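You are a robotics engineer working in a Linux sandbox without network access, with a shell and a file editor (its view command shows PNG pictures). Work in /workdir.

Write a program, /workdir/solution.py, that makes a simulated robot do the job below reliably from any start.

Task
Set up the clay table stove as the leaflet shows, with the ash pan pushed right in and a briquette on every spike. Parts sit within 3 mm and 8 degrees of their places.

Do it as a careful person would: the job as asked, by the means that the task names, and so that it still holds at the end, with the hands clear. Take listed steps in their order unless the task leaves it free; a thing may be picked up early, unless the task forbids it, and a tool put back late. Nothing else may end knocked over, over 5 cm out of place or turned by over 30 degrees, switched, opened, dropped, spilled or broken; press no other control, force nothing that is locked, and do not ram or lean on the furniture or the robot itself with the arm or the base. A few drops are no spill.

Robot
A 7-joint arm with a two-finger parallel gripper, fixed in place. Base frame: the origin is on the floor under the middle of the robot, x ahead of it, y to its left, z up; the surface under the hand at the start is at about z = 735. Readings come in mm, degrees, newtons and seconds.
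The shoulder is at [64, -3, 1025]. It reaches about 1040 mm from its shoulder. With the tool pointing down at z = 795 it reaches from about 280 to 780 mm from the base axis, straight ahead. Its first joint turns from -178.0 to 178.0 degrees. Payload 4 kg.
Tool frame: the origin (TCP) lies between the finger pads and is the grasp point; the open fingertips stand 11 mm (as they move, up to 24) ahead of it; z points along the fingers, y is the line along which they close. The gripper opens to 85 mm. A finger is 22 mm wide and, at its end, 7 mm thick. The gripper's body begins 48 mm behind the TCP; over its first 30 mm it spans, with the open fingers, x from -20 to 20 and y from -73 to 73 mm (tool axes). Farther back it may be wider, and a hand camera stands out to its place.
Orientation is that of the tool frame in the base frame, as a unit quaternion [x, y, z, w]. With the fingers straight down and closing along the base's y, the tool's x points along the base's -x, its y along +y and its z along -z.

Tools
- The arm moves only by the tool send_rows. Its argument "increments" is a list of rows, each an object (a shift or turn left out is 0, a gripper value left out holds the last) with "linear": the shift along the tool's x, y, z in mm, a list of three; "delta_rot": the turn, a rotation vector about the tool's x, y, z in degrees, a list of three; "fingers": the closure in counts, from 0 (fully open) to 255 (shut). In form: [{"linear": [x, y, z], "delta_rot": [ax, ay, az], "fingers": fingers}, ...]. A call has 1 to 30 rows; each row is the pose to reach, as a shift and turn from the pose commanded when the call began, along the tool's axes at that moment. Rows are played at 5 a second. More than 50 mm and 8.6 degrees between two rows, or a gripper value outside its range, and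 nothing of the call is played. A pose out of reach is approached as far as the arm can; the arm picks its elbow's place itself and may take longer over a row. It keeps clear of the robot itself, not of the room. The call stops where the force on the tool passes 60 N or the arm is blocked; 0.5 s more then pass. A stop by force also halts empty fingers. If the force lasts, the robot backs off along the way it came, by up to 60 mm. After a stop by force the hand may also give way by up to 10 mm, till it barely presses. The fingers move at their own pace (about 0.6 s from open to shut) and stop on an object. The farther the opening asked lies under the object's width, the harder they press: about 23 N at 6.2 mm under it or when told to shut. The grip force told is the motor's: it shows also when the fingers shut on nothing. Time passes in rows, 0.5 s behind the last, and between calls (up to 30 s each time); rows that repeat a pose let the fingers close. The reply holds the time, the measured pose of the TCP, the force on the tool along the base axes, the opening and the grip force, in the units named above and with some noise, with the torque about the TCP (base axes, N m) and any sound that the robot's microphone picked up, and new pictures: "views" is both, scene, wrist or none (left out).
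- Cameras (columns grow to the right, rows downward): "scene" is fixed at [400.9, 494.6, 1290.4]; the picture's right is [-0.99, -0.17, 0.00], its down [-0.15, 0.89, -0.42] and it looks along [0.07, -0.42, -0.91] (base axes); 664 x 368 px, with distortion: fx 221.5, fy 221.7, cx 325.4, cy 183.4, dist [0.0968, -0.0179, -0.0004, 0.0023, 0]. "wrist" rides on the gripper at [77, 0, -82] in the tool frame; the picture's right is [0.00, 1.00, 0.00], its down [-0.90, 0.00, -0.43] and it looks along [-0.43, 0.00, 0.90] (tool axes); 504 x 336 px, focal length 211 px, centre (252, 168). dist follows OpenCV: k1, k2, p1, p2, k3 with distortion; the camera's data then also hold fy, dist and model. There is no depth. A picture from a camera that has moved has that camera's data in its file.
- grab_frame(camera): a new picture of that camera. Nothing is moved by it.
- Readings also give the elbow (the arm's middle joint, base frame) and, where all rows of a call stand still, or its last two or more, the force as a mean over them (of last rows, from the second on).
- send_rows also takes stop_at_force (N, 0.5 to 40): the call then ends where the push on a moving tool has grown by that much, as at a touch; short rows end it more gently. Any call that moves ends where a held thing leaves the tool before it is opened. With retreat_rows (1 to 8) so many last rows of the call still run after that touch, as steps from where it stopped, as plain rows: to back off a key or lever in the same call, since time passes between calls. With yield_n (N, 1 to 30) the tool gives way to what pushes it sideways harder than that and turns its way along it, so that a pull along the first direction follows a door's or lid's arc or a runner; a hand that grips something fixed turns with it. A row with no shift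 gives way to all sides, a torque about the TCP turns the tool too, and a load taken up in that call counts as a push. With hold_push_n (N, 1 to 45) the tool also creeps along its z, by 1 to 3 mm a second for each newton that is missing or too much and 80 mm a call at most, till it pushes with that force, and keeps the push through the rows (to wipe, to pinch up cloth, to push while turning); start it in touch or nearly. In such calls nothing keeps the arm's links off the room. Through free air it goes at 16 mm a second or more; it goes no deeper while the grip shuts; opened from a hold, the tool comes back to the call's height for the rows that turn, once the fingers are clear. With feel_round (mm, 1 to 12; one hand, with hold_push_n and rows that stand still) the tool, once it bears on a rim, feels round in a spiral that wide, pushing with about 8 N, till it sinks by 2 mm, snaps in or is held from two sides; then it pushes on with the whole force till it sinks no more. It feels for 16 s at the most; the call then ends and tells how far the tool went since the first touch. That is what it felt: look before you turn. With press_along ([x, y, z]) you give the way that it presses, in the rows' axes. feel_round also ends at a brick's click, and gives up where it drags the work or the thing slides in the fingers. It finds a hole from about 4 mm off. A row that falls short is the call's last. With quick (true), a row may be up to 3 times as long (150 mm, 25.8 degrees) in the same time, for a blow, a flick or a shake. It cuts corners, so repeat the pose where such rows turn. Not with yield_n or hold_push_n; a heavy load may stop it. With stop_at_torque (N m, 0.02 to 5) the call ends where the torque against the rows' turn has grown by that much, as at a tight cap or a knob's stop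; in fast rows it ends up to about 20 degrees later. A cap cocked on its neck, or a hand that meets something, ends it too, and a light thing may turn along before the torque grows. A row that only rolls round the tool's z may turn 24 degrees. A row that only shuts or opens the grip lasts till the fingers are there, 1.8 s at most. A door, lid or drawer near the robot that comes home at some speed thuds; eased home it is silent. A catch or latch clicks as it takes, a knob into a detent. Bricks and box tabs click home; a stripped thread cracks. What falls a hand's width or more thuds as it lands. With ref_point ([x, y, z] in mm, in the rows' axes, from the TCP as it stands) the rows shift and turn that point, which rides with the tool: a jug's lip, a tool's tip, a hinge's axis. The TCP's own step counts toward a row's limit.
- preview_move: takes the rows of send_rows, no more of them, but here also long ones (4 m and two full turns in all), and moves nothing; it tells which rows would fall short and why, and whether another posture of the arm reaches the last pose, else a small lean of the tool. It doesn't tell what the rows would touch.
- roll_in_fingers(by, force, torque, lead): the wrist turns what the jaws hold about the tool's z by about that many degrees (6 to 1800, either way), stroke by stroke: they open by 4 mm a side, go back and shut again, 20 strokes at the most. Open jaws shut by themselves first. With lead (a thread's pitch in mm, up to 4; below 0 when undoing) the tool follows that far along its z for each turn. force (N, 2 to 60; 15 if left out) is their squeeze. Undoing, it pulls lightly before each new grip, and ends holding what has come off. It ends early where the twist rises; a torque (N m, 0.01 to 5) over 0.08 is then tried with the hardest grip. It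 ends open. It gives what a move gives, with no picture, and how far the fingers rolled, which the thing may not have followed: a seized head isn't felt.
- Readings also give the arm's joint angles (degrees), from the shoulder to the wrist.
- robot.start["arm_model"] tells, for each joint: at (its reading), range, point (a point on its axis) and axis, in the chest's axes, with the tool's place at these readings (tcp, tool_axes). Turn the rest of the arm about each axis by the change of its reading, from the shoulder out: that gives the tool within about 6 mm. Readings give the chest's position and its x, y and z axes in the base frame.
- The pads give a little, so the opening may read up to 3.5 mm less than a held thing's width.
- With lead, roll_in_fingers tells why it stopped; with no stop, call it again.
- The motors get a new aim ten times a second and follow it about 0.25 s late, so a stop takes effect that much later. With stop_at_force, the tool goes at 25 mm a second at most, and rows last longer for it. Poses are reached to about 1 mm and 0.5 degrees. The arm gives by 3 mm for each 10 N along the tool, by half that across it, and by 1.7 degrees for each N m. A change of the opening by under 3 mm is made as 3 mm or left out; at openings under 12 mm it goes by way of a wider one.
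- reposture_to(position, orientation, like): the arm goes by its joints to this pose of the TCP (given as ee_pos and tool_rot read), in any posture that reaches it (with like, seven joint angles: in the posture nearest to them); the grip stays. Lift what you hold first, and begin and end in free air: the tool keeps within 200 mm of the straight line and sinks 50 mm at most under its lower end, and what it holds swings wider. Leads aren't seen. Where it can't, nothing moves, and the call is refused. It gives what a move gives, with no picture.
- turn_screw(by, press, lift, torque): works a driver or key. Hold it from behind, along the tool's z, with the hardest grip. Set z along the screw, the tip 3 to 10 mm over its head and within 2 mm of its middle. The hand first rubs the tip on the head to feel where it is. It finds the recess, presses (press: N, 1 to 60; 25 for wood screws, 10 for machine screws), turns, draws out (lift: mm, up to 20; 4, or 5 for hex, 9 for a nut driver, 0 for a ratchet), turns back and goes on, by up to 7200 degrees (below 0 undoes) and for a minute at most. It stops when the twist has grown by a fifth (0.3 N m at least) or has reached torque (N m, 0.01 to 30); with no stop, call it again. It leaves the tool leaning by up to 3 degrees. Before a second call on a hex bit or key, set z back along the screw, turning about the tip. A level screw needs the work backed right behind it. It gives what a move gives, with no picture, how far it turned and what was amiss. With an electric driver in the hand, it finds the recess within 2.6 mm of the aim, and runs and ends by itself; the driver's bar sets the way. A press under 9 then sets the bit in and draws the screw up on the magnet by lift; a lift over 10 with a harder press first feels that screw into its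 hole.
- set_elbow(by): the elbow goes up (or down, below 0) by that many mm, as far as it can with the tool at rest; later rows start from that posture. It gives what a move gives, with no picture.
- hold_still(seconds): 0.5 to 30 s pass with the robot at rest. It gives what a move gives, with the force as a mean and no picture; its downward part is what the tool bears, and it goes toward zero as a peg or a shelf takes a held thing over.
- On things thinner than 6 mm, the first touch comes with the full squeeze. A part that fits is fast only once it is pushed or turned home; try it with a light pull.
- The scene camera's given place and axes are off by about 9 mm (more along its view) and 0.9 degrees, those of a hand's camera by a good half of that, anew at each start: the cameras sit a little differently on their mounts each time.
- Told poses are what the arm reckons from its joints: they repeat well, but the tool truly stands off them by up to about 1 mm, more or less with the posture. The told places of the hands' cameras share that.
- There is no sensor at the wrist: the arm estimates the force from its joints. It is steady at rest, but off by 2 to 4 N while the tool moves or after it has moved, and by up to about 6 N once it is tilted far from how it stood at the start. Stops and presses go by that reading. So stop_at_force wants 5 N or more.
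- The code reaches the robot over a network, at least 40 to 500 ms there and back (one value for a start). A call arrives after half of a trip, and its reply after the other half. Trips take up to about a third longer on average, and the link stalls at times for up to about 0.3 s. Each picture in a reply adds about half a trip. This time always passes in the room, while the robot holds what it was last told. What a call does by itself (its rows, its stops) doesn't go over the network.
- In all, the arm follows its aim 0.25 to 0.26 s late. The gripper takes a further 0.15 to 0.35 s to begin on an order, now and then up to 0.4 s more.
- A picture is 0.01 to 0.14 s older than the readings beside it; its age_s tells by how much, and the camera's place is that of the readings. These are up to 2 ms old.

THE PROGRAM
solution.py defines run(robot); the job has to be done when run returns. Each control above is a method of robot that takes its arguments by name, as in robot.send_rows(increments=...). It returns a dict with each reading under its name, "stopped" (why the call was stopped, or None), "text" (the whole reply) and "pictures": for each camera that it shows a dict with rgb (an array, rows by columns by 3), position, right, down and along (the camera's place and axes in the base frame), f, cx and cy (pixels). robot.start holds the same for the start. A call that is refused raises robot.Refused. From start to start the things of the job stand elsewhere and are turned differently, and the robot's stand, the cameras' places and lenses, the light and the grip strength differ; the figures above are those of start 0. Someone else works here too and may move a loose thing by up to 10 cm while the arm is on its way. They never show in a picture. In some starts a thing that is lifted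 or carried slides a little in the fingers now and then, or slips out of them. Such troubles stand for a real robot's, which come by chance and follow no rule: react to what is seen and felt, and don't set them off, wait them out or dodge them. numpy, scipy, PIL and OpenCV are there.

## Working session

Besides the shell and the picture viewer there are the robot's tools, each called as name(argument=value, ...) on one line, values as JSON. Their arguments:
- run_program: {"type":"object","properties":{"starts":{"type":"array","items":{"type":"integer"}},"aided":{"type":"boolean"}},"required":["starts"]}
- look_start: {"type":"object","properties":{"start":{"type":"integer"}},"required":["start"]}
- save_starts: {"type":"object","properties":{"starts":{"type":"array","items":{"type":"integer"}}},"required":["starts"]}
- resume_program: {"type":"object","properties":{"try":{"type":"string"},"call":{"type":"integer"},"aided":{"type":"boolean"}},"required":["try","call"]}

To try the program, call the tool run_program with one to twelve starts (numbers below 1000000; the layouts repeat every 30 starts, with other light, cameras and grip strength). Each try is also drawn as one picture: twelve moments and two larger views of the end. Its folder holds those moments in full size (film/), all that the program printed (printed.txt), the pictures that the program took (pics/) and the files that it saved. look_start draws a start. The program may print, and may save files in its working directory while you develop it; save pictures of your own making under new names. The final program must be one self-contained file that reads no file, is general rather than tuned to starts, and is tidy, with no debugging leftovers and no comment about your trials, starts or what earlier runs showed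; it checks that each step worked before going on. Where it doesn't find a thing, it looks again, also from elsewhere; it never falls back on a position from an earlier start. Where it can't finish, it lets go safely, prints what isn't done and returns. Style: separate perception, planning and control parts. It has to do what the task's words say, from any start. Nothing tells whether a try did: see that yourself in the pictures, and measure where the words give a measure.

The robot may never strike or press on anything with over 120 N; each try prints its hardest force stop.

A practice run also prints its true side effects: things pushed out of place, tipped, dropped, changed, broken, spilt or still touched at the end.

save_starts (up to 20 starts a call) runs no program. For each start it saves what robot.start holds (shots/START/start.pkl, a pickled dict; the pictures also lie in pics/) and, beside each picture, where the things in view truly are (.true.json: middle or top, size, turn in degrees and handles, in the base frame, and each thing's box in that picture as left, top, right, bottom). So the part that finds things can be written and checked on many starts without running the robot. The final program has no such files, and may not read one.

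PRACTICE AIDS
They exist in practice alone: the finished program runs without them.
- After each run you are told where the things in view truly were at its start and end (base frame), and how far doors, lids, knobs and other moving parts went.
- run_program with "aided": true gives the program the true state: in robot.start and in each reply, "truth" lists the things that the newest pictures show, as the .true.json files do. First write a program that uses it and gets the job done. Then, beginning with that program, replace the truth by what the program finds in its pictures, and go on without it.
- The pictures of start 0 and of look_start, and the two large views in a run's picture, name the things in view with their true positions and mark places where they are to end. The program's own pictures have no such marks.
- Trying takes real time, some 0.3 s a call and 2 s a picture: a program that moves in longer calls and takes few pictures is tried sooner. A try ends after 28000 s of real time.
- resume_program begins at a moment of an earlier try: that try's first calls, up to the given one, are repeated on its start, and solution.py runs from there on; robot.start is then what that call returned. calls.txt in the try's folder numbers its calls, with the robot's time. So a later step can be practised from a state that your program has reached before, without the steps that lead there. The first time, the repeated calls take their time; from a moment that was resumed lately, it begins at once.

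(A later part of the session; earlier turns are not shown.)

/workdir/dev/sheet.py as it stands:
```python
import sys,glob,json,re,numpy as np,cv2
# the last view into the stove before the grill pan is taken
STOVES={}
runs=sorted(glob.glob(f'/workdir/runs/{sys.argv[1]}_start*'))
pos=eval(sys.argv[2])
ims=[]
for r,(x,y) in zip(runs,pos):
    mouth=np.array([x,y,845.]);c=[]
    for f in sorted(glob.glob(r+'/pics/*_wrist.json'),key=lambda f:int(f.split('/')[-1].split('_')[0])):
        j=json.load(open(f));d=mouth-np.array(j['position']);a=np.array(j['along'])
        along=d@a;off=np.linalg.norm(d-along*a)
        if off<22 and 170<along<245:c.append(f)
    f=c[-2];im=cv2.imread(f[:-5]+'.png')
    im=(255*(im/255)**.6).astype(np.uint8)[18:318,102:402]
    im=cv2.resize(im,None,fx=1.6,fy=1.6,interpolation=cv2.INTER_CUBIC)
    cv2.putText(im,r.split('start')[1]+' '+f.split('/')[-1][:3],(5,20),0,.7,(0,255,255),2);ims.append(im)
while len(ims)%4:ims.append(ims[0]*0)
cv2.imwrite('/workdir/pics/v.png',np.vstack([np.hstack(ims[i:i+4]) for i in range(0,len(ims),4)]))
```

```bash
cd /workdir && cat src/b_models.py
```

```text
# =============================================================================
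# Models
# =============================================================================

def polygon(radius, z, sides, centre=(0.0, 0.0)):
    angles = np.arange(sides) * 2 * np.pi / sides
    return np.c_[centre[0] + radius * np.cos(angles), centre[1] + radius * np.sin(angles), np.full(sides, z)]


def rectangle(x0, x1, y0, y1, z):
    return np.array([[x0, y0, z], [x1, y0, z], [x1, y1, z], [x0, y1, z]], float)


def box(x0, x1, y0, y1, z0, z1):
    return np.vstack([rectangle(x0, x1, y0, y1, z0), rectangle(x0, x1, y0, y1, z1)])


def prism(radius, z0, z1, sides=12, centre=(0.0, 0.0)):
    return np.vstack([polygon(radius, z0, sides, centre), polygon(radius, z1, sides, centre)])


def wall(*rings, pieces):
    """Cuts a closed wall, given by the rings of its cross-section's corners, into convex pieces."""
    return [np.vstack([ring[np.arange(k * len(ring) // pieces, (k + 1) * len(ring) // pieces + 1) % len(ring)]
                       for ring in rings]) for k in range(pieces)]


def line(a, b, count):
    """Samples of a straight edge, as rows of a point and a direction."""
    a, b = np.array(a, float), np.array(b, float)
    shares = np.arange(1, count + 1)[:, None] / (count + 1)
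    return np.c_[a + (b - a) * shares, np.tile((b - a) / np.linalg.norm(b - a), (count, 1))]


def loop(corners, spacing):
    ends = zip(corners, np.roll(corners, -1, axis=0))
    return np.vstack([line(a, b, max(2, int(np.linalg.norm(b - a) / spacing))) for a, b in ends])


def circle(radius, z, count, centre=(0.0, 0.0)):
    spokes = polygon(1.0, 0.0, count)
    return np.c_[polygon(radius, z, count, centre), np.cross(UP, spokes)]


def uprights(lower, upper, count):
    return np.vstack([line(a, b, count) for a, b in zip(lower, upper)])


def rod(a, b, radius, count):
    """Samples of a round rod, as rows of a point, a direction and the radius."""
    return np.c_[line(a, b, count), np.full(count, radius)]


class Shape:
    """A rigid part: convex solids for hiding and collisions, sharp edges and round rods for seeing it.

    The origin is the middle of its underside. It looks the same after a turn by `period` about z.
    """

    def __init__(self, name, solids, edges=(), rods=(), period=360):
        self.name, self.solids, self.period = name, solids, period
        self.edges = np.vstack([np.zeros((0, 6)), *edges])
        self.rods = np.vstack([np.zeros((0, 7)), *rods])
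        self.corners = np.vstack(solids)
        self.centre = (self.corners.min(0) + self.corners.max(0)) / 2
        self.radius = np.linalg.norm(self.corners - self.centre, axis=1).max()
        self.is_small = self.radius < 40
        faces = [np.unique(ConvexHull(solid).equations.round(4), axis=0) for solid in solids]
        self.faces = np.vstack(faces)
        self.first_faces = np.cumsum([0, *map(len, faces[:-1])])

    def skin(self):
        """Points spread over and through its solids."""
        shares = np.linspace(0, 1, 7)[:, None, None, None]
        points = np.vstack([(solid[:, None] * shares + solid * (1 - shares)).reshape(-1, 3) for solid in self.solids])
        spacing = np.where(np.linalg.norm(points, axis=1, keepdims=True) < 70, 5, 14)
        _, first = np.unique(np.c_[np.round(points / spacing), spacing], axis=0, return_index=True)
        return np.vstack([self.corners, points[first]])

    def contours(self, eye):
        """Samples of its edges and of its rods' outlines as they appear from `eye`."""
        points, directions, radii = np.split(self.rods, (3, 6), axis=1)
        across = np.cross(directions, eye - points)
        ratios = radii / np.linalg.norm(across, axis=1, keepdims=True).clip(radii)
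        middles = points + np.cross(across, directions) * ratios ** 2
        aside = across * ratios * np.sqrt(1 - ratios ** 2)
        outlines = [np.c_[middles + side * aside, directions][ratios[:, 0] < 1] for side in (1, -1)]
        return np.vstack([self.edges, *outlines])

    def _heights(self, points):
        return self.faces[:, :3] @ points.T + self.faces[:, 3:]

    def hides(self, points, eye, shrink):
        """Which lines of sight pass through it, made smaller by `shrink` all round."""
        climb = self.faces[:, :3] @ (eye - points).T
        crossing = -(self._heights(points) + shrink) / np.where(np.abs(climb) < 1e-9, 1e-9, climb)
        enter = np.maximum.reduceat(np.where(climb < 0, crossing, 0.0), self.first_faces).clip(0, None)
        leave = np.minimum.reduceat(np.where(climb >= 0, crossing, 1.0), self.first_faces).clip(None, 1)
        return (enter < leave).any(0)

    def gaps(self, points):
        """A lower bound on each point's distance from it, below zero inside."""
        return np.maximum.reduceat(self._heights(points), self.first_faces).min(0)


@dataclass(eq=False)
class Thing:
    shape: Shape
    pose: np.ndarray
    support: float = 0.0
    shown: int = 0

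    @property
    def centre(self):
        return apply(self.pose, self.shape.centre)

    @property
    def corners(self):
        return apply(self.pose, self.shape.corners)

    def gaps(self, points):
        return self.shape.gaps(apply(inverse(self.pose), points))

    def gap_to(self, other):
        if np.linalg.norm(self.centre - other.centre) > self.shape.radius + other.shape.radius + 60:
            return 60.0
        return min(a.gaps(apply(b.pose, b.shape.skin)).min() for a, b in ((self, other), (other, self)))


STOVE_RADIUS, STOVE_HEIGHT, LEDGE_HEIGHT, SLOT_FLOOR = 112.8, 100.0, 46.0, 12.5
PINS = [99.0 * heading(angle)[:2] for angle in (30, 150, 270)]
SPIKES = [54.0 * heading(angle)[:2] for angle in range(0, 360, 60)]
GRATE_THICKNESS, BRIQUETTE_HEIGHT, REST_HEIGHT, BOARD_THICKNESS = 5.0, 52.0, 26.0, 10.0
SLOT_PITCH = 18


def stove_shape():
    """The slot for the ash pan opens towards -x."""
    mouth, lip, ledge = (polygon(97, z, 6) for z in (STOVE_HEIGHT, 95.3, LEDGE_HEIGHT))
    foot = np.vstack([polygon(104, 0, 24), polygon(108.2, LEDGE_HEIGHT, 24)])
    cheek = np.vstack([foot[foot[:, 1] > 43], rectangle(-94, 94, 43, 44, 0), rectangle(-99, 99, 43, 44, LEDGE_HEIGHT)])
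    solids = wall(polygon(STOVE_RADIUS, STOVE_HEIGHT, 24), polygon(108.2, LEDGE_HEIGHT, 24), mouth, ledge, pieces=6)
    solids += [cheek, cheek * [1, -1, 1], box(60, 104, -43, 43, 0, LEDGE_HEIGHT), box(-102, 60, -43, 43, 0, SLOT_FLOOR)]
    solids += [prism(5, STOVE_HEIGHT, 112, 8, pin) for pin in PINS]
    edges = [circle(STOVE_RADIUS, STOVE_HEIGHT, 60), loop(mouth, 12), loop(lip, 12), loop(ledge, 12),
             uprights(ledge, lip, 3)]
    for z in (SLOT_FLOOR, LEDGE_HEIGHT):
        edges += [line((-65, y, z), (60, y, z), 8) for y in (-43, 43)] + [line((60, -43, z), (60, 43, z), 6)]
    rods = [rod((*pin, STOVE_HEIGHT), (*pin, 111), 5.0, 3) for pin in PINS]
    return Shape("stove", solids, edges, rods)


def board_shape():
    """The kit's board, with its rail along the side towards +x."""
    top = rectangle(-160, 160, -440, 440, BOARD_THICKNESS)
    solids = [box(-160, 160, -440, 440, 0, BOARD_THICKNESS), box(150, 160, -440, 440, 0, 26)]
    return Shape("board", solids, [line(top[3], top[0], 60), line(top[0], top[1], 20), line(top[2], top[3], 20)])


def ash_pan_shape():
    """The handle points towards -x."""
    rim, floor = rectangle(-58.2, 96.3, -38.5, 38.5, 23.4), rectangle(-58, 94.2, -35.7, 35.7, 4)
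    plate, handle = box(-68.8, -66.2, -46.6, 46.6, 0, 30.5), box(-98.3, -68.8, -9, 9, 5, 23.3)
    foot, lip = rectangle(-57.2, 96.1, -37.2, 37.2, 0), rectangle(-57.2, 95.3, -37.5, 37.5, 23.4)
    solids = wall(rim, foot, lip, floor, pieces=4) + [box(-66, 95, -35, 35, 0, 4), plate, handle]
    edges = [loop(floor, 10), loop(handle[4:], 5), line(plate[4], plate[7], 10), line(plate[5], plate[6], 10),
             uprights(plate[[0, 3]], plate[[4, 7]], 4)]
    rods = [rod(rim[k], rim[(k + 1) % 4], 0.9, (10, 5)[k % 2]) for k in range(4)]
    return Shape("ash pan", solids, edges, rods)


def grate_shape():
    edges = [loop(polygon(93.5, GRATE_THICKNESS - 0.5, 6), 9), circle(9, 62, 12)]
    for angle in range(30, 360, 60):
        edges += [circle(size, GRATE_THICKNESS - 0.5, 6, reach * heading(angle))
                  for reach, size in ((30, 4.7), (48, 5.7), (67, 5.7))]
    solids = [prism(93.5, 0, GRATE_THICKNESS - 0.5, 6), prism(5, 4, 46, 8), prism(9, 46, 62)]
    solids += [prism(3.8, 4, 22, 6, spike) for spike in SPIKES]
    rods = [rod((0, 0, 8), (0, 0, 44), 5.0, 4), rod((0, 0, 46), (0, 0, 62), 9.0, 4)]
    rods += [rod((*spike, 6), (*spike, 19), 4.0, 2) for spike in SPIKES]
    return Shape("grate", solids, edges, rods, period=60)


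def briquette_shape():
    bottom, top = polygon(20, 0, 6), polygon(20, BRIQUETTE_HEIGHT, 6)
    edges = [loop(top, 4), loop(bottom, 6), uprights(bottom, top, 6), circle(6.25, 0, 10),
             circle(6.25, BRIQUETTE_HEIGHT, 10)]
    return Shape("briquette", [np.vstack([bottom, top])], edges, period=60)


def rest_shape():
    edges = [circle(11, REST_HEIGHT, 18), circle(12, 24.5, 18), circle(12, 0, 18), circle(6, 0, 12)]
    solid = np.vstack([prism(12, 0, 24.5, 18), polygon(11, REST_HEIGHT, 18)])
    return Shape("pan rest", [solid], edges, [rod((0, 0, 0), (0, 0, 24.5), 12.0, 5)], period=0)


def dome_height(radius):
    return 3.5 + 57 * math.sqrt(1 - (radius / 86) ** 2)


def handle_rods():
    bars = [rod((end * 141.5, -18, 33), (end * 141.5, 18, 33), 2.8, 8) for end in (1, -1)]
    return bars + [rod((end * 127, side * 27.3, 28), (end * 138, side * 24, 32), 2.8, 3)
                   for end in (1, -1) for side in (1, -1)]


def grill_pan_shape():
    """The handles point along x. The slots in the dome look like thin dark rods."""
    solids = wall(polygon(125, 30, 24), polygon(121.3, 30, 24), polygon(116, 3.5, 24), polygon(118, 0, 24), pieces=24)
    dome = np.vstack([polygon(radius, dome_height(radius) - 1, 16) for radius in (85, 72, 52, 20)])
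    solids += [prism(116, 0, 3), dome]
    solids += [box(end * 124, end * 144, -30, 30, 26, 28) for end in (1, -1)]
    edges = [circle(125, 30, 72), circle(121.3, 30, 48), circle(114.9, 3.5, 48), circle(85.4, 6.5, 48)]
    slots = [rod(*(radius * heading(angle) + dome_height(radius) * UP for radius in (middle - 3, middle + 3)), 0.95, 1)
             for angle in range(0, 360, SLOT_PITCH) for middle in (40, 54, 66)]
    return Shape("grill pan", solids, edges, handle_rods() + slots, period=180)


def fingertip_reach(opening):
    """How far the fingertips stand ahead of the TCP."""
    return float(np.interp(opening, (24, 35, 50, 70, 85), (24, 22.8, 20.6, 16, 11)))


@functools.cache
def fingers_shape(opening):
    """Fingers and palm in the tool frame: what the hand camera sees of the hand."""
    inner, tip = opening / 2, fingertip_reach(opening)
    pad = box(-11, 11, inner, inner + 7.5, tip - 37.5, tip)
    back = np.vstack([rectangle(-8, 8, inner + 7, inner + 10, tip - 4),
                      box(-8, 8, inner + 7, inner + 14, tip - 40, tip - 10)])
    link = np.vstack([rectangle(-14, 14, inner + 3, inner + 16, tip - 37),
                      rectangle(-14, 14, inner + 2, inner + 32, tip - 48),
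                      rectangle(-20, 20, 0.4 * inner, inner + 32, tip - 60),
                      box(-20, 20, 5, max(inner + 31, 62), -87, -63)])
    sides = [part * [1, side, 1] for part in (pad, back, link) for side in (1, -1)]
    return Shape("fingers", sides + [box(-20, 20, -30, 30, -65, -48)])


@functools.cache
def hand_shape(opening):
    """The whole hand in the tool frame: fingers, body, wrist and camera."""
    body = [prism(38, -125, -65, 8), prism(47, -260, -125, 8), box(38, 110, -27, 27, -125, -72)]
    return Shape("hand", fingers_shape(opening).solids + body)


STOVE, BOARD, ASH_PAN, GRATE = stove_shape(), board_shape(), ash_pan_shape(), grate_shape()
BRIQUETTE, REST, GRILL_PAN = briquette_shape(), rest_shape(), grill_pan_shape()
REST_SOCKET = Shape("socket", REST.solids, [circle(6, 0, 24)])
ASH_PAN_HANDLE = Shape("handle", ASH_PAN.solids, ASH_PAN.edges[ASH_PAN.edges[:, 0] < -70][None])
PAN_HANDLES = Shape("handles", GRILL_PAN.solids, rods=handle_rods())
PEGS = {STOVE: PINS, GRATE: SPIKES}
KIT = {GRILL_PAN: 1, GRATE: 1, ASH_PAN: 1, BRIQUETTE: len(SPIKES), REST: len(PINS)}

# Unseen bodies in the stove's frame: the table, the space behind the board, and the ash pan's way into its slot.
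TABLE = Shape("table", [box(-900, 900, -1200, 1200, -60, -BOARD_THICKNESS)])
BACKDROP = Shape("backdrop", [np.vstack([rectangle(140, 400, -700, 700, -10), rectangle(295, 400, -700, 700, 270)])])
RUNWAY = Shape("runway", [box(-340, -100, -54, 54, 8, 150)])
```

```bash
cd /workdir && python3 dev/sheet.py 056 "[(672,194),(622,194),(622,194),(622,344),(622,344),(622,144),(622,194),(722,194),(672,344),(672,244),(672,294),(622,194)]" && python3 -c "
import cv2;i=cv2.imread('pics/v.png');cv2.imwrite('pics/v.png',cv2.resize(i,None,fx=.75,fy=.75,interpolation=cv2.INTER_AREA))"
```

```text
(no output)
```

View /workdir/pics/v.png

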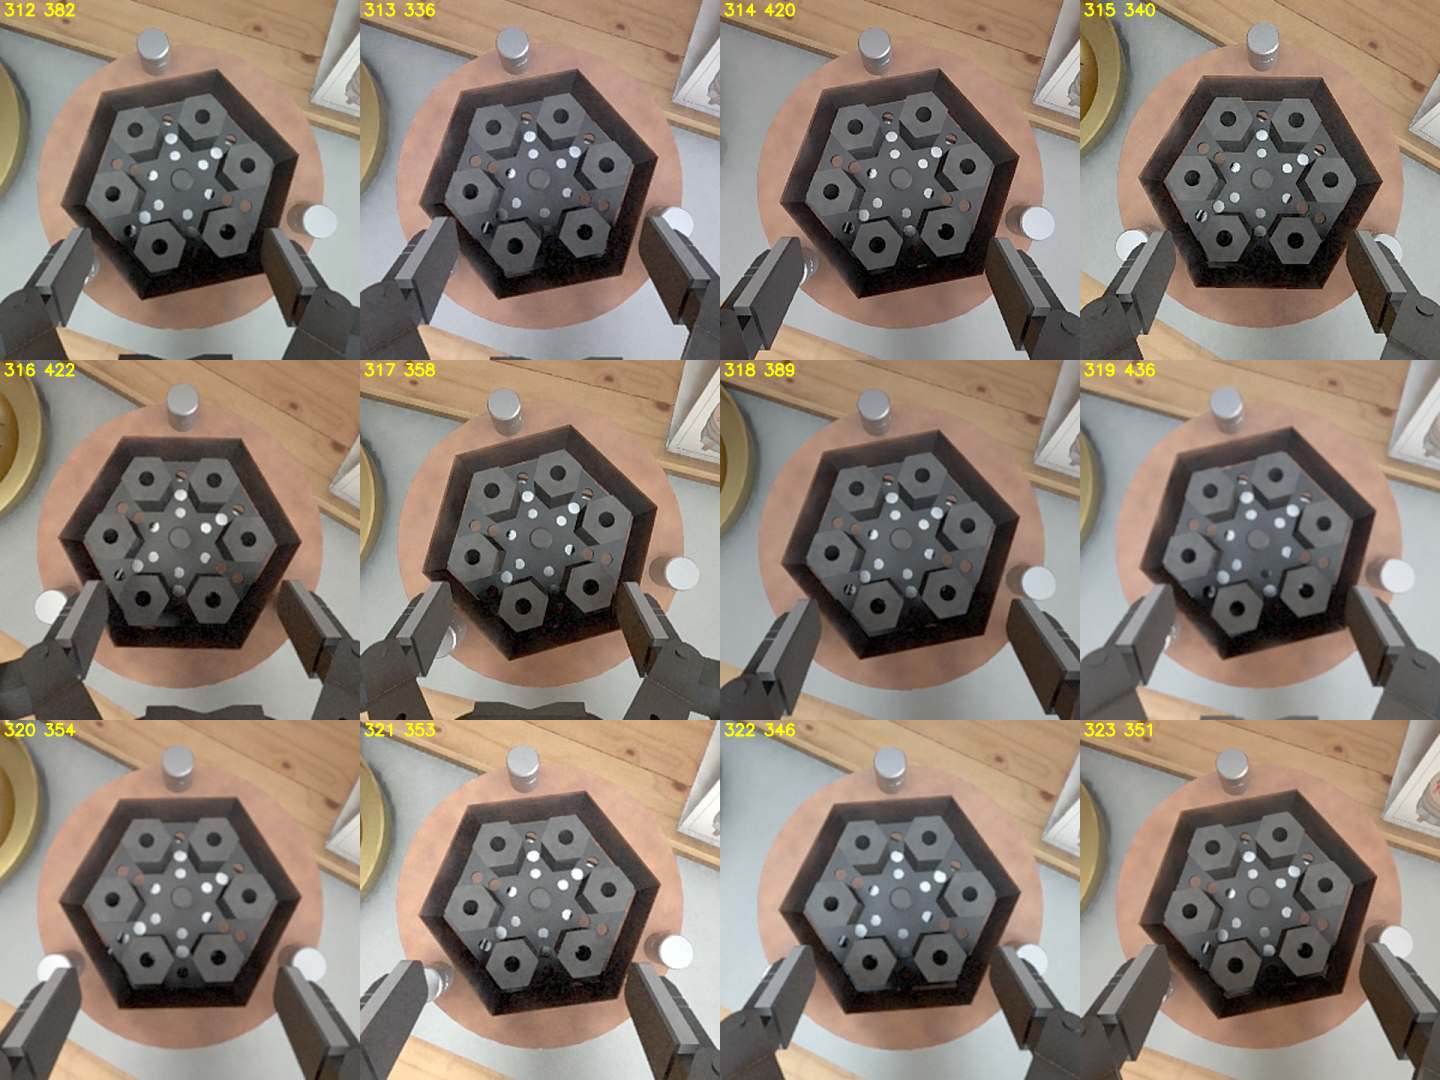

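View /workdir/runs/056_start319/film.png

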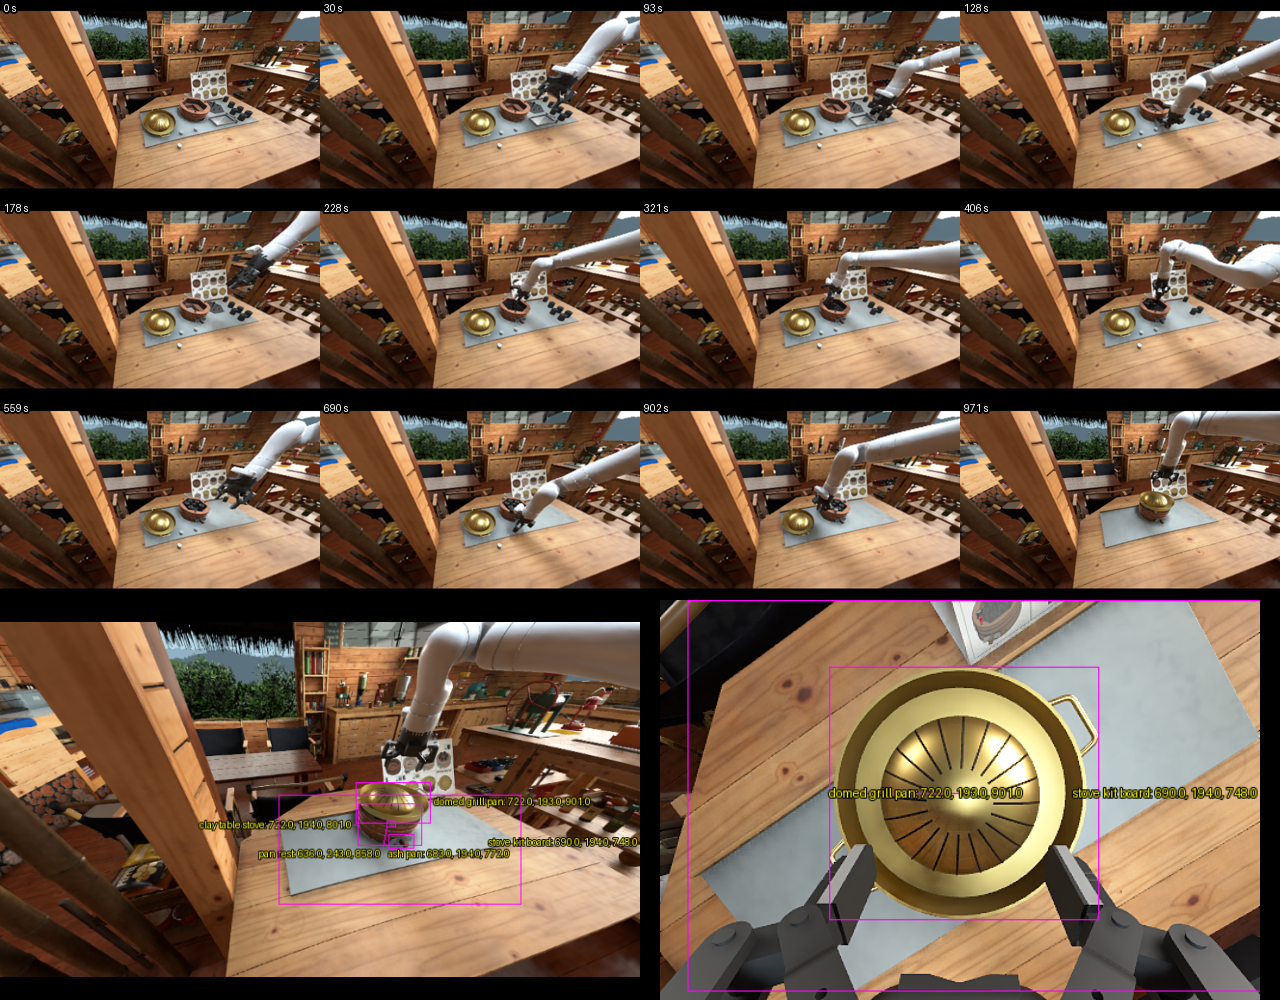

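run_program(starts=[324,325,326,327,328,329,452,571,671,783,919,1024])

```text
start 324: the program ran to its end; ended at 679 s after 345 calls; force stops 0; side effects: none; picture: runs/057_start324/film.png
truly, at the start (base frame, mm): ash pan middle [490.0, 61.0, 760.0], turned 0.0 degrees; spiked grate middle [652.0, 9.0, 776.0], turned -60.0 degrees; short charcoal briquette middle [475.0, -146.0, 771.0], turned -90.0 degrees; short charcoal briquette middle [545.0, -146.0, 771.0], turned -79.0 degrees; short charcoal briquette middle [615.0, -146.0, 771.0], turned -68.0 degrees; short charcoal briquette middle [700.0, -183.0, 771.0], turned -167.0 degrees; short charcoal briquette middle [403.0, -30.0, 761.0], turned -145.0 degrees; short charcoal briquette middle [538.0, -81.0, 771.0], turned -35.0 degrees; pan rest middle [377.0, 480.0, 748.0], turned -8.0 degrees; pan rest middle [458.0, 378.0, 758.0], turned -90.0 degrees; pan rest middle [458.0, 322.0, 758.0], turned -90.0 degrees; domed grill pan middle [588.0, 549.0, 775.0], turned 0.0 degrees
truly, at the end (base frame, mm): ash pan middle [583.0, 244.0, 772.0], turned -90.0 degrees; domed grill pan middle [623.0, 244.0, 901.0], turned -90.0 degrees; clay table stove middle [622.0, 244.0, 801.0], turned -90.0 degrees; stove kit board middle [590.0, 244.0, 748.0], turned -90.0 degrees
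The stove is set up.

start 325: the program ran to its end; ended at 755 s after 390 calls; force stops 0; side effects: none; picture: runs/057_start325/film.png
truly, at the start (base frame, mm): ash pan middle [590.0, 61.0, 760.0], turned 0.0 degrees; spiked grate middle [752.0, 9.0, 776.0], turned -60.0 degrees; short charcoal briquette middle [575.0, -146.0, 771.0], turned -90.0 degrees; short charcoal briquette middle [645.0, -146.0, 771.0], turned -79.0 degrees; short charcoal briquette middle [705.0, -150.0, 771.0], turned -169.0 degrees; short charcoal briquette middle [785.0, -146.0, 771.0], turned -57.0 degrees; short charcoal briquette middle [570.0, -76.0, 771.0], turned -46.0 degrees; short charcoal briquette middle [638.0, -81.0, 771.0], turned -35.0 degrees; pan rest middle [475.0, 477.0, 748.0], turned 46.0 degrees; pan rest middle [539.0, 376.0, 758.0], turned 98.0 degrees; pan rest middle [558.0, 322.0, 758.0], turned -90.0 degrees; domed grill pan middle [688.0, 549.0, 775.0], turned 0.0 degrees
truly, at the end (base frame, mm): ash pan middle [683.0, 244.0, 772.0], turned -90.0 degrees; pan rest middle [637.0, 294.0, 858.0], turned -90.0 degrees; domed grill pan middle [723.0, 242.0, 901.0], turned -90.0 degrees; clay table stove middle [722.0, 244.0, 801.0], turned -90.0 degrees; stove kit board middle [690.0, 244.0, 748.0], turned -90.0 degrees
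briquette 5: a move was stopped (stopped in row 5: the held thing left the tool; the commanded pose is now the measured one)
The stove is set up.

start 326: the program ran to its end; ended at 1951 s after 872 calls; force stops 0; side effects: none; picture: runs/057_start326/film.png
truly, at the start (base frame, mm): ash pan middle [540.0, -39.0, 760.0], turned 0.0 degrees; spiked grate middle [702.0, -91.0, 776.0], turned -60.0 degrees; short charcoal briquette middle [525.0, -246.0, 771.0], turned -90.0 degrees; short charcoal briquette middle [595.0, -246.0, 771.0], turned -79.0 degrees; short charcoal briquette middle [665.0, -246.0, 771.0], turned -68.0 degrees; short charcoal briquette middle [735.0, -284.0, 771.0], turned 98.0 degrees; short charcoal briquette middle [520.0, -176.0, 771.0], turned -46.0 degrees; short charcoal briquette middle [588.0, -181.0, 771.0], turned -35.0 degrees; pan rest middle [421.0, 379.0, 748.0], turned -87.0 degrees; pan rest middle [508.0, 278.0, 758.0], turned -90.0 degrees; pan rest middle [508.0, 222.0, 758.0], turned -90.0 degrees; domed grill pan middle [647.0, 508.0, 775.0], turned -95.0 degrees; clay table stove middle [672.0, 144.0, 801.0], turned -90.0 degrees; stove kit board middle [640.0, 144.0, 748.0], turned -90.0 degrees
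truly, at the end (base frame, mm): ash pan middle [633.0, 144.0, 772.0], turned -90.0 degrees; pan rest middle [672.0, 44.0, 858.0], turned -148.0 degrees; domed grill pan middle [672.0, 144.0, 901.0], turned -90.0 degrees; clay table stove middle [672.0, 144.0, 801.0], turned -90.0 degrees; stove kit board middle [640.0, 144.0, 748.0], turned -90.0 degrees
briquette 2: the fingers did not close on the briquette
briquette 5: the briquette would not go into its place
grate: a move was stopped (stopped in row 5: the held thing left the tool; the commanded pose is now the measured one)
grate: a move was stopped (stopped in row 11: the held thing left the tool; the commanded pose is now the measured one)
The stove is set up.

start 327: the program ran to its end; ended at 1033 s after 476 calls; force stops 0; side effects: none; picture: runs/057_start327/film.png
truly, at the start (base frame, mm): ash pan middle [540.0, 61.0, 760.0], turned 0.0 degrees; spiked grate middle [702.0, 9.0, 776.0], turned -60.0 degrees; short charcoal briquette middle [525.0, -146.0, 771.0], turned -90.0 degrees; short charcoal briquette middle [595.0, -146.0, 771.0], turned -79.0 degrees; short charcoal briquette middle [665.0, -146.0, 771.0], turned -68.0 degrees; short charcoal briquette middle [745.0, -148.0, 771.0], turned 52.0 degrees; short charcoal briquette middle [520.0, -76.0, 771.0], turned -46.0 degrees; short charcoal briquette middle [588.0, -81.0, 771.0], turned -35.0 degrees; pan rest middle [508.0, 434.0, 758.0], turned -90.0 degrees; pan rest middle [455.0, 471.0, 748.0], turned 10.0 degrees; pan rest middle [508.0, 322.0, 758.0], turned -90.0 degrees; domed grill pan middle [638.0, 549.0, 775.0], turned 0.0 degrees
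truly, at the end (base frame, mm): ash pan middle [634.0, 244.0, 772.0], turned -90.0 degrees; domed grill pan middle [670.0, 243.0, 901.0], turned -90.0 degrees; clay table stove middle [672.0, 244.0, 801.0], turned -90.0 degrees; stove kit board middle [640.0, 244.0, 748.0], turned -90.0 degrees
ash pan: a move was stopped (stopped in row 5: the held thing left the tool; the commanded pose is now the measured one)
briquette 1: things are not where they were around the briquette
briquette 6: a move was stopped (stopped in row 5: the held thing left the tool; the commanded pose is now the measured one)
The stove is set up.

start 328: the program ran to its end; ended at 801 s after 402 calls; force stops 0; side effects: none; picture: runs/057_start328/film.png
truly, at the start (base frame, mm): ash pan middle [490.0, -39.0, 760.0], turned 0.0 degrees; spiked grate middle [652.0, -91.0, 776.0], turned -60.0 degrees; short charcoal briquette middle [475.0, -246.0, 771.0], turned -90.0 degrees; short charcoal briquette middle [545.0, -246.0, 771.0], turned -79.0 degrees; short charcoal briquette middle [615.0, -246.0, 771.0], turned -68.0 degrees; short charcoal briquette middle [680.0, -275.0, 771.0], turned -130.0 degrees; short charcoal briquette middle [470.0, -176.0, 771.0], turned -46.0 degrees; short charcoal briquette middle [538.0, -181.0, 771.0], turned -35.0 degrees; pan rest middle [385.0, 374.0, 748.0], turned -4.0 degrees; pan rest middle [458.0, 278.0, 758.0], turned -90.0 degrees; pan rest middle [458.0, 222.0, 758.0], turned -90.0 degrees; domed grill pan middle [588.0, 449.0, 775.0], turned 0.0 degrees; clay table stove middle [622.0, 144.0, 801.0], turned -90.0 degrees; stove kit board middle [590.0, 144.0, 748.0], turned -90.0 degrees
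truly, at the end (base frame, mm): ash pan middle [584.0, 144.0, 772.0], turned -90.0 degrees; pan rest middle [622.0, 45.0, 858.0], turned -150.0 degrees; domed grill pan middle [622.0, 144.0, 901.0], turned -90.0 degrees; clay table stove middle [622.0, 144.0, 801.0], turned -90.0 degrees; stove kit board middle [590.0, 144.0, 748.0], turned -90.0 degrees
briquette 1: things are not where they were around the briquette
The stove is set up.

start 329: the program ran to its end; ended at 954 s after 450 calls; force stops 0; side effects: none; picture: runs/057_start329/film.png
truly, at the start (base frame, mm): ash pan middle [590.0, -89.0, 760.0], turned 0.0 degrees; spiked grate middle [752.0, -141.0, 776.0], turned -60.0 degrees; short charcoal briquette middle [585.0, -315.0, 771.0], turned -97.0 degrees; short charcoal briquette middle [645.0, -296.0, 771.0], turned -79.0 degrees; short charcoal briquette middle [715.0, -296.0, 771.0], turned -68.0 degrees; short charcoal briquette middle [785.0, -296.0, 771.0], turned -57.0 degrees; short charcoal briquette middle [505.0, -166.0, 761.0], turned 94.0 degrees; short charcoal briquette middle [638.0, -231.0, 771.0], turned -35.0 degrees; pan rest middle [476.0, 306.0, 748.0], turned -158.0 degrees; pan rest middle [643.0, 240.0, 758.0], turned 146.0 degrees; pan rest middle [558.0, 172.0, 758.0], turned -90.0 degrees; domed grill pan middle [688.0, 399.0, 775.0], turned 0.0 degrees
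truly, at the end (base frame, mm): ash pan middle [683.0, 95.0, 772.0], turned -90.0 degrees; pan rest middle [636.0, 144.0, 858.0], turned 171.0 degrees; domed grill pan middle [723.0, 95.0, 901.0], turned -89.0 degrees; clay table stove middle [722.0, 94.0, 801.0], turned -90.0 degrees; stove kit board middle [690.0, 94.0, 748.0], turned -90.0 degrees
The stove is set up.

start 452: the program ran to its end; ended at 994 s after 422 calls; force stops 0; side effects: none; picture: runs/057_start452/film.png
truly, at the start (base frame, mm): ash pan middle [485.0, 70.0, 757.0], turned 92.0 degrees; spiked grate middle [752.0, 9.0, 776.0], turned -60.0 degrees; short charcoal briquette middle [546.0, -154.0, 771.0], turned -104.0 degrees; short charcoal briquette middle [645.0, -146.0, 771.0], turned -79.0 degrees; short charcoal briquette middle [715.0, -146.0, 771.0], turned -68.0 degrees; short charcoal briquette middle [785.0, -146.0, 771.0], turned -57.0 degrees; short charcoal briquette middle [495.0, 3.0, 752.0], turned 91.0 degrees; short charcoal briquette middle [638.0, -81.0, 771.0], turned -35.0 degrees; pan rest middle [467.0, 451.0, 748.0], turned -54.0 degrees; pan rest middle [558.0, 378.0, 758.0], turned -90.0 degrees; pan rest middle [558.0, 322.0, 758.0], turned -90.0 degrees; domed grill pan middle [713.0, 577.0, 775.0], turned -83.0 degrees; clay table stove middle [722.0, 244.0, 801.0], turned -90.0 degrees; stove kit board middle [690.0, 244.0, 748.0], turned -90.0 degrees
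truly, at the end (base frame, mm): ash pan middle [683.0, 244.0, 772.0], turned -90.0 degrees; pan rest middle [636.0, 293.0, 858.0], turned -90.0 degrees; domed grill pan middle [723.0, 244.0, 901.0], turned -90.0 degrees; clay table stove middle [722.0, 244.0, 801.0], turned -90.0 degrees; stove kit board middle [690.0, 244.0, 748.0], turned -90.0 degrees
The stove is set up.

start 571: the program ran to its end; ended at 656 s after 350 calls; force stops 0; side effects: none; picture: runs/057_start571/film.png
truly, at the start (base frame, mm): ash pan middle [590.0, 111.0, 760.0], turned 0.0 degrees; spiked grate middle [752.0, 59.0, 776.0], turned -60.0 degrees; short charcoal briquette middle [575.0, -96.0, 771.0], turned -90.0 degrees; short charcoal briquette middle [645.0, -96.0, 771.0], turned -79.0 degrees; short charcoal briquette middle [715.0, -96.0, 771.0], turned -68.0 degrees; short charcoal briquette middle [785.0, -96.0, 771.0], turned -57.0 degrees; short charcoal briquette middle [480.0, 44.0, 761.0], turned 172.0 degrees; short charcoal briquette middle [638.0, -31.0, 771.0], turned -35.0 degrees; pan rest middle [482.0, 546.0, 748.0], turned -177.0 degrees; pan rest middle [622.0, 440.0, 758.0], turned -61.0 degrees; pan rest middle [558.0, 372.0, 758.0], turned -90.0 degrees; domed grill pan middle [688.0, 599.0, 775.0], turned 0.0 degrees; clay table stove middle [722.0, 294.0, 801.0], turned -90.0 degrees; stove kit board middle [690.0, 294.0, 748.0], turned -90.0 degrees
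truly, at the end (base frame, mm): ash pan middle [683.0, 295.0, 772.0], turned -90.0 degrees; pan rest middle [636.0, 344.0, 858.0], turned 153.0 degrees; domed grill pan middle [722.0, 293.0, 901.0], turned -90.0 degrees; clay table stove middle [722.0, 294.0, 801.0], turned -90.0 degrees; stove kit board middle [690.0, 294.0, 748.0], turned -90.0 degrees
The stove is set up.

start 671: the program ran to its end; ended at 821 s after 373 calls; force stops 0; side effects: none; picture: runs/057_start671/film.png
truly, at the start (base frame, mm): ash pan middle [540.0, 61.0, 760.0], turned 0.0 degrees; spiked grate middle [702.0, 9.0, 776.0], turned -60.0 degrees; short charcoal briquette middle [525.0, -146.0, 771.0], turned -90.0 degrees; short charcoal briquette middle [595.0, -146.0, 771.0], turned -79.0 degrees; short charcoal briquette middle [659.0, -155.0, 771.0], turned 29.0 degrees; short charcoal briquette middle [735.0, -146.0, 771.0], turned -57.0 degrees; short charcoal briquette middle [520.0, -76.0, 771.0], turned -46.0 degrees; short charcoal briquette middle [588.0, -81.0, 771.0], turned -35.0 degrees; pan rest middle [508.0, 434.0, 758.0], turned -90.0 degrees; pan rest middle [437.0, 464.0, 748.0], turned -59.0 degrees; pan rest middle [466.0, 58.0, 748.0], turned 1.0 degrees; domed grill pan middle [638.0, 549.0, 775.0], turned 0.0 degrees
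truly, at the end (base frame, mm): ash pan middle [634.0, 245.0, 772.0], turned -90.0 degrees; short charcoal briquette middle [645.0, 198.0, 822.0], turned 30.0 degrees; short charcoal briquette middle [619.0, 244.0, 822.0], turned -30.0 degrees; pan rest middle [672.0, 145.0, 858.0], turned 1.0 degrees; domed grill pan middle [672.0, 244.0, 901.0], turned -90.0 degrees; clay table stove middle [672.0, 244.0, 801.0], turned -90.0 degrees; stove kit board middle [640.0, 244.0, 748.0], turned -90.0 degrees
briquette 6: things are not where they were around the briquette
The stove is set up.

start 783: the program ran to its end; ended at 708 s after 335 calls; force stops 0; side effects: none; picture: runs/057_start783/film.png
truly, at the start (base frame, mm): ash pan middle [590.0, 11.0, 760.0], turned 0.0 degrees; spiked grate middle [752.0, -41.0, 776.0], turned -60.0 degrees; short charcoal briquette middle [575.0, -196.0, 771.0], turned -90.0 degrees; short charcoal briquette middle [645.0, -196.0, 771.0], turned -79.0 degrees; short charcoal briquette middle [715.0, -196.0, 771.0], turned -68.0 degrees; short charcoal briquette middle [817.0, -207.0, 771.0], turned 38.0 degrees; short charcoal briquette middle [570.0, -126.0, 771.0], turned -46.0 degrees; short charcoal briquette middle [638.0, -131.0, 771.0], turned -35.0 degrees; pan rest middle [553.0, 332.0, 758.0], turned 28.0 degrees; pan rest middle [485.0, 430.0, 748.0], turned 34.0 degrees; pan rest middle [558.0, 272.0, 758.0], turned -90.0 degrees; domed grill pan middle [708.0, 576.0, 775.0], turned -61.0 degrees
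truly, at the end (base frame, mm): ash pan middle [683.0, 194.0, 772.0], turned -90.0 degrees; spiked grate middle [722.0, 194.0, 822.0], turned -29.0 degrees; short charcoal briquette middle [668.0, 194.0, 822.0], turned 30.0 degrees; short charcoal briquette middle [695.0, 147.0, 822.0], turned 30.0 degrees; pan rest middle [722.0, 95.0, 858.0], turned -2.0 degrees; domed grill pan middle [723.0, 195.0, 901.0], turned -90.0 degrees; clay table stove middle [722.0, 194.0, 801.0], turned -90.0 degrees; stove kit board middle [690.0, 194.0, 748.0], turned -90.0 degrees; stove leaflet middle [973.0, -80.0, 868.0], turned -90.0 degrees
The stove is set up.

start 919: the program ran to its end; ended at 964 s after 419 calls; force stops 0; side effects: none; picture: runs/057_start919/film.png
truly, at the start (base frame, mm): ash pan middle [590.0, 11.0, 760.0], turned 0.0 degrees; spiked grate middle [752.0, -41.0, 776.0], turned -60.0 degrees; short charcoal briquette middle [587.0, -200.0, 771.0], turned -172.0 degrees; short charcoal briquette middle [645.0, -196.0, 771.0], turned -79.0 degrees; short charcoal briquette middle [715.0, -196.0, 771.0], turned -68.0 degrees; short charcoal briquette middle [802.0, -229.0, 771.0], turned 97.0 degrees; short charcoal briquette middle [570.0, -126.0, 771.0], turned -46.0 degrees; short charcoal briquette middle [638.0, -131.0, 771.0], turned -35.0 degrees; pan rest middle [558.0, 384.0, 758.0], turned -90.0 degrees; pan rest middle [484.0, 435.0, 748.0], turned -97.0 degrees; pan rest middle [558.0, 272.0, 758.0], turned -90.0 degrees; domed grill pan middle [688.0, 499.0, 775.0], turned 0.0 degrees; clay table stove middle [722.0, 194.0, 801.0], turned -90.0 degrees; stove kit board middle [690.0, 194.0, 748.0], turned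 -90.0 degrees
truly, at the end (base frame, mm): ash pan middle [683.0, 194.0, 772.0], turned -90.0 degrees; pan rest middle [637.0, 243.0, 858.0], turned -90.0 degrees; domed grill pan middle [721.0, 193.0, 901.0], turned -91.0 degrees; clay table stove middle [722.0, 194.0, 801.0], turned -90.0 degrees; stove kit board middle [690.0, 194.0, 748.0], turned -90.0 degrees
The stove is set up.

start 1024: the program ran to its end; ended at 694 s after 348 calls; force stops 0; side effects: none; picture: runs/057_start1024/film.png
truly, at the start (base frame, mm): ash pan middle [540.0, 11.0, 760.0], turned 0.0 degrees; spiked grate middle [702.0, -41.0, 776.0], turned -60.0 degrees; short charcoal briquette middle [525.0, -196.0, 771.0], turned -90.0 degrees; short charcoal briquette middle [595.0, -196.0, 771.0], turned -79.0 degrees; short charcoal briquette middle [665.0, -196.0, 771.0], turned -68.0 degrees; short charcoal briquette middle [745.0, -222.0, 771.0], turned -120.0 degrees; short charcoal briquette middle [520.0, -126.0, 771.0], turned -46.0 degrees; short charcoal briquette middle [588.0, -131.0, 771.0], turned -35.0 degrees; pan rest middle [508.0, 384.0, 758.0], turned -90.0 degrees; pan rest middle [442.0, 419.0, 748.0], turned 102.0 degrees; pan rest middle [508.0, 272.0, 758.0], turned -90.0 degrees; domed grill pan middle [638.0, 499.0, 775.0], turned 0.0 degrees
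truly, at the end (base frame, mm): ash pan middle [633.0, 193.0, 772.0], turned -90.0 degrees; pan rest middle [587.0, 244.0, 858.0], turned -90.0 degrees; domed grill pan middle [672.0, 194.0, 901.0], turned -90.0 degrees; clay table stove middle [672.0, 194.0, 801.0], turned -90.0 degrees; stove kit board middle [640.0, 194.0, 748.0], turned -90.0 degrees
The stove is set up.
```

```bash
cd /workdir && python3 dev/sheet.py 057 "[(672,244),(622,244),(722,244),(672,144),(672,244),(622,144),(722,94),(722,244),(722,294),(672,244),(722,194),(722,194)]" 2>&1 | tail -1; ls -d runs/057*; cat runs/057_start326/printed.txt | cut -c1-300; ls runs/057_start326/pics | grep png | tr '\n' ' '
```

```text
IndexError: list index out of range
runs/057_start1024
runs/057_start324
runs/057_start325
runs/057_start326
runs/057_start327
runs/057_start328
runs/057_start329
runs/057_start452
runs/057_start571
runs/057_start671
runs/057_start783
runs/057_start919
briquette 2: the fingers did not close on the briquette
briquette 5: the briquette would not go into its place
grate: a move was stopped (stopped in row 5: the held thing left the tool; the commanded pose is now the measured one)
grate: a move was stopped (stopped in row 11: the held thing left the tool; the commanded pose is now the measured one)
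The stove is set up.
000_scene.png 000_wrist.png 004_wrist.png 007_wrist.png 009_wrist.png 012_wrist.png 016_wrist.png 019_wrist.png 022_wrist.png 025_wrist.png 027_wrist.png 030_wrist.png 033_wrist.png 041_wrist.png 045_wrist.png 081_wrist.png 083_wrist.png 088_wrist.png 091_wrist.png 093_wrist.png 095_wrist.png 106_wrist.png 109_wrist.png 125_wrist.png 128_wrist.png 130_wrist.png 132_wrist.png 143_wrist.png 146_wrist.png 154_wrist.png 156_wrist.png 168_wrist.png 173_wrist.png 177_wrist.png 179_wrist.png 181_wrist.png 183_wrist.png 187_wrist.png 189_wrist.png 191_wrist.png 193_wrist.png 196_wrist.png 198_wrist.png 202_wrist.png 211_wrist.png 214_wrist.png 224_wrist.png 226_wrist.png 236_wrist.png 239_wrist.png 249_wrist.png 251_wrist.png 261_wrist.png 264_wrist.png 271_wrist.png 273_wrist.png 282_wrist.png 286_wrist.png 289_wrist.png 296_wrist.png 298_wrist.png 314_wrist.png 316_wrist.png 320_wrist.png 322_wrist.png 324_wrist.png 326_wrist.png 328_wrist.png 330_wrist.png 333_wrist.png 335_wrist.png 344_wrist.png 347_wrist.png 357_wrist.png 359_wrist.png 368_wrist.png 372_wrist.png 381_wrist.png 383_wrist.png 389_wrist.png 393_wrist.png 402_wrist.png 404_wrist.png 413_wrist.png 417_wrist.png 426_wrist.png 428_wrist.png 437_wrist.png 441_wrist.png 450_wrist.png 452_wrist.png 454_wrist.png 458_wrist.png 460_wrist.png 463_wrist.png 465_wrist.png 471_wrist.png 474_wrist.png 480_wrist.png 485_wrist.png 488_wrist.png 490_wrist.png 492_wrist.png 494_wrist.png 496_wrist.png 498_wrist.png 500_wrist.png 504_wrist.png 515_wrist.png 517_wrist.png 520_wrist.png 522_wrist.png 524_wrist.png 526_wrist.png 529_wrist.png 531_wrist.png 533_wrist.png 535_wrist.png 544_wrist.png 547_wrist.png 554_wrist.png 558_wrist.png 561_wrist.png 563_wrist.png 565_wrist.png 567_wrist.png 569_wrist.png 571_wrist.png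 573_wrist.png 576_wrist.png 585_wrist.png 587_wrist.png 590_wrist.png 592_wrist.png 594_wrist.png 596_wrist.png 598_wrist.png 600_wrist.png 603_wrist.png 605_wrist.png 613_wrist.png 616_wrist.png 625_wrist.png 629_wrist.png 633_wrist.png 635_wrist.png 637_wrist.png 639_wrist.png 641_wrist.png 643_wrist.png 645_wrist.png 647_wrist.png 656_wrist.png 660_wrist.png 669_wrist.png 671_wrist.png 673_wrist.png 675_wrist.png 678_wrist.png 680_wrist.png 682_wrist.png 684_wrist.png 686_wrist.png 689_wrist.png 698_wrist.png 701_wrist.png 710_wrist.png 712_wrist.png 715_wrist.png 717_wrist.png 719_wrist.png 721_wrist.png 724_wrist.png 726_wrist.png 730_wrist.png 732_wrist.png 739_wrist.png 741_wrist.png 753_wrist.png 755_wrist.png 757_wrist.png 759_wrist.png 769_wrist.png 772_wrist.png 781_wrist.png 783_wrist.png 792_wrist.png 795_wrist.png 804_wrist.png 807_wrist.png 816_wrist.png 819_wrist.png 826_wrist.png 828_wrist.png 837_wrist.png 840_wrist.png 849_wrist.png 851_wrist.png 861_wrist.png 864_wrist.png 873_wrist.png 875_wrist.png 881_wrist.png 884_wrist.png 890_wrist.png 892_wrist.png 894_wrist.png 898_wrist.png 901_wrist.png 903_wrist.png 906_wrist.png 914_wrist.png 918_wrist.png 920_wrist.png 931_wrist.png 933_wrist.png 935_wrist.png 
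```

View /workdir/runs/057_start326/film.png

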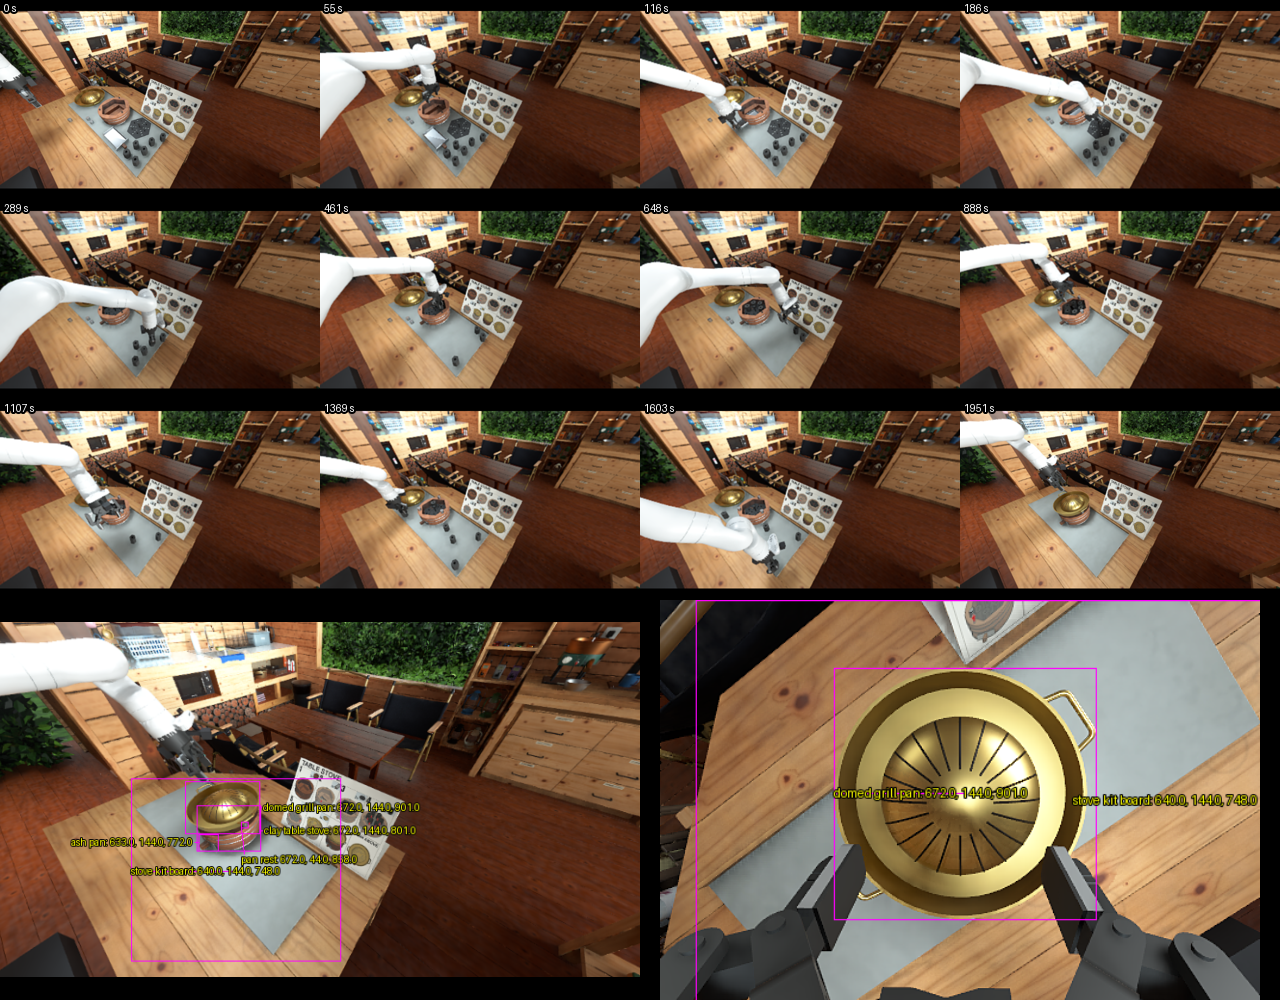

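```bash
cd /workdir && cat > dev/show.py <<'EOF'
import sys,cv2,numpy as np
r=sys.argv[1];ims=[]
for n in sys.argv[2:]:
    im=cv2.imread(f'/workdir/runs/{r}/pics/{int(n):03d}_wrist.png');im=(255*(im/255)**.6).astype(np.uint8)
    cv2.putText(im,n,(5,20),0,.7,(0,255,255),2);ims.append(im)
while len(ims)%4:ims.append(ims[0]*0)
cv2.imwrite('/workdir/pics/v.png',np.vstack([np.hstack(ims[i:i+4]) for i in range(0,len(ims),4)]))
EOF
python3 dev/show.py 057_start326 109 128 143 286 289 296 298 330 452 454 463 465 480 492 547 892
```

```text
(no output)
```

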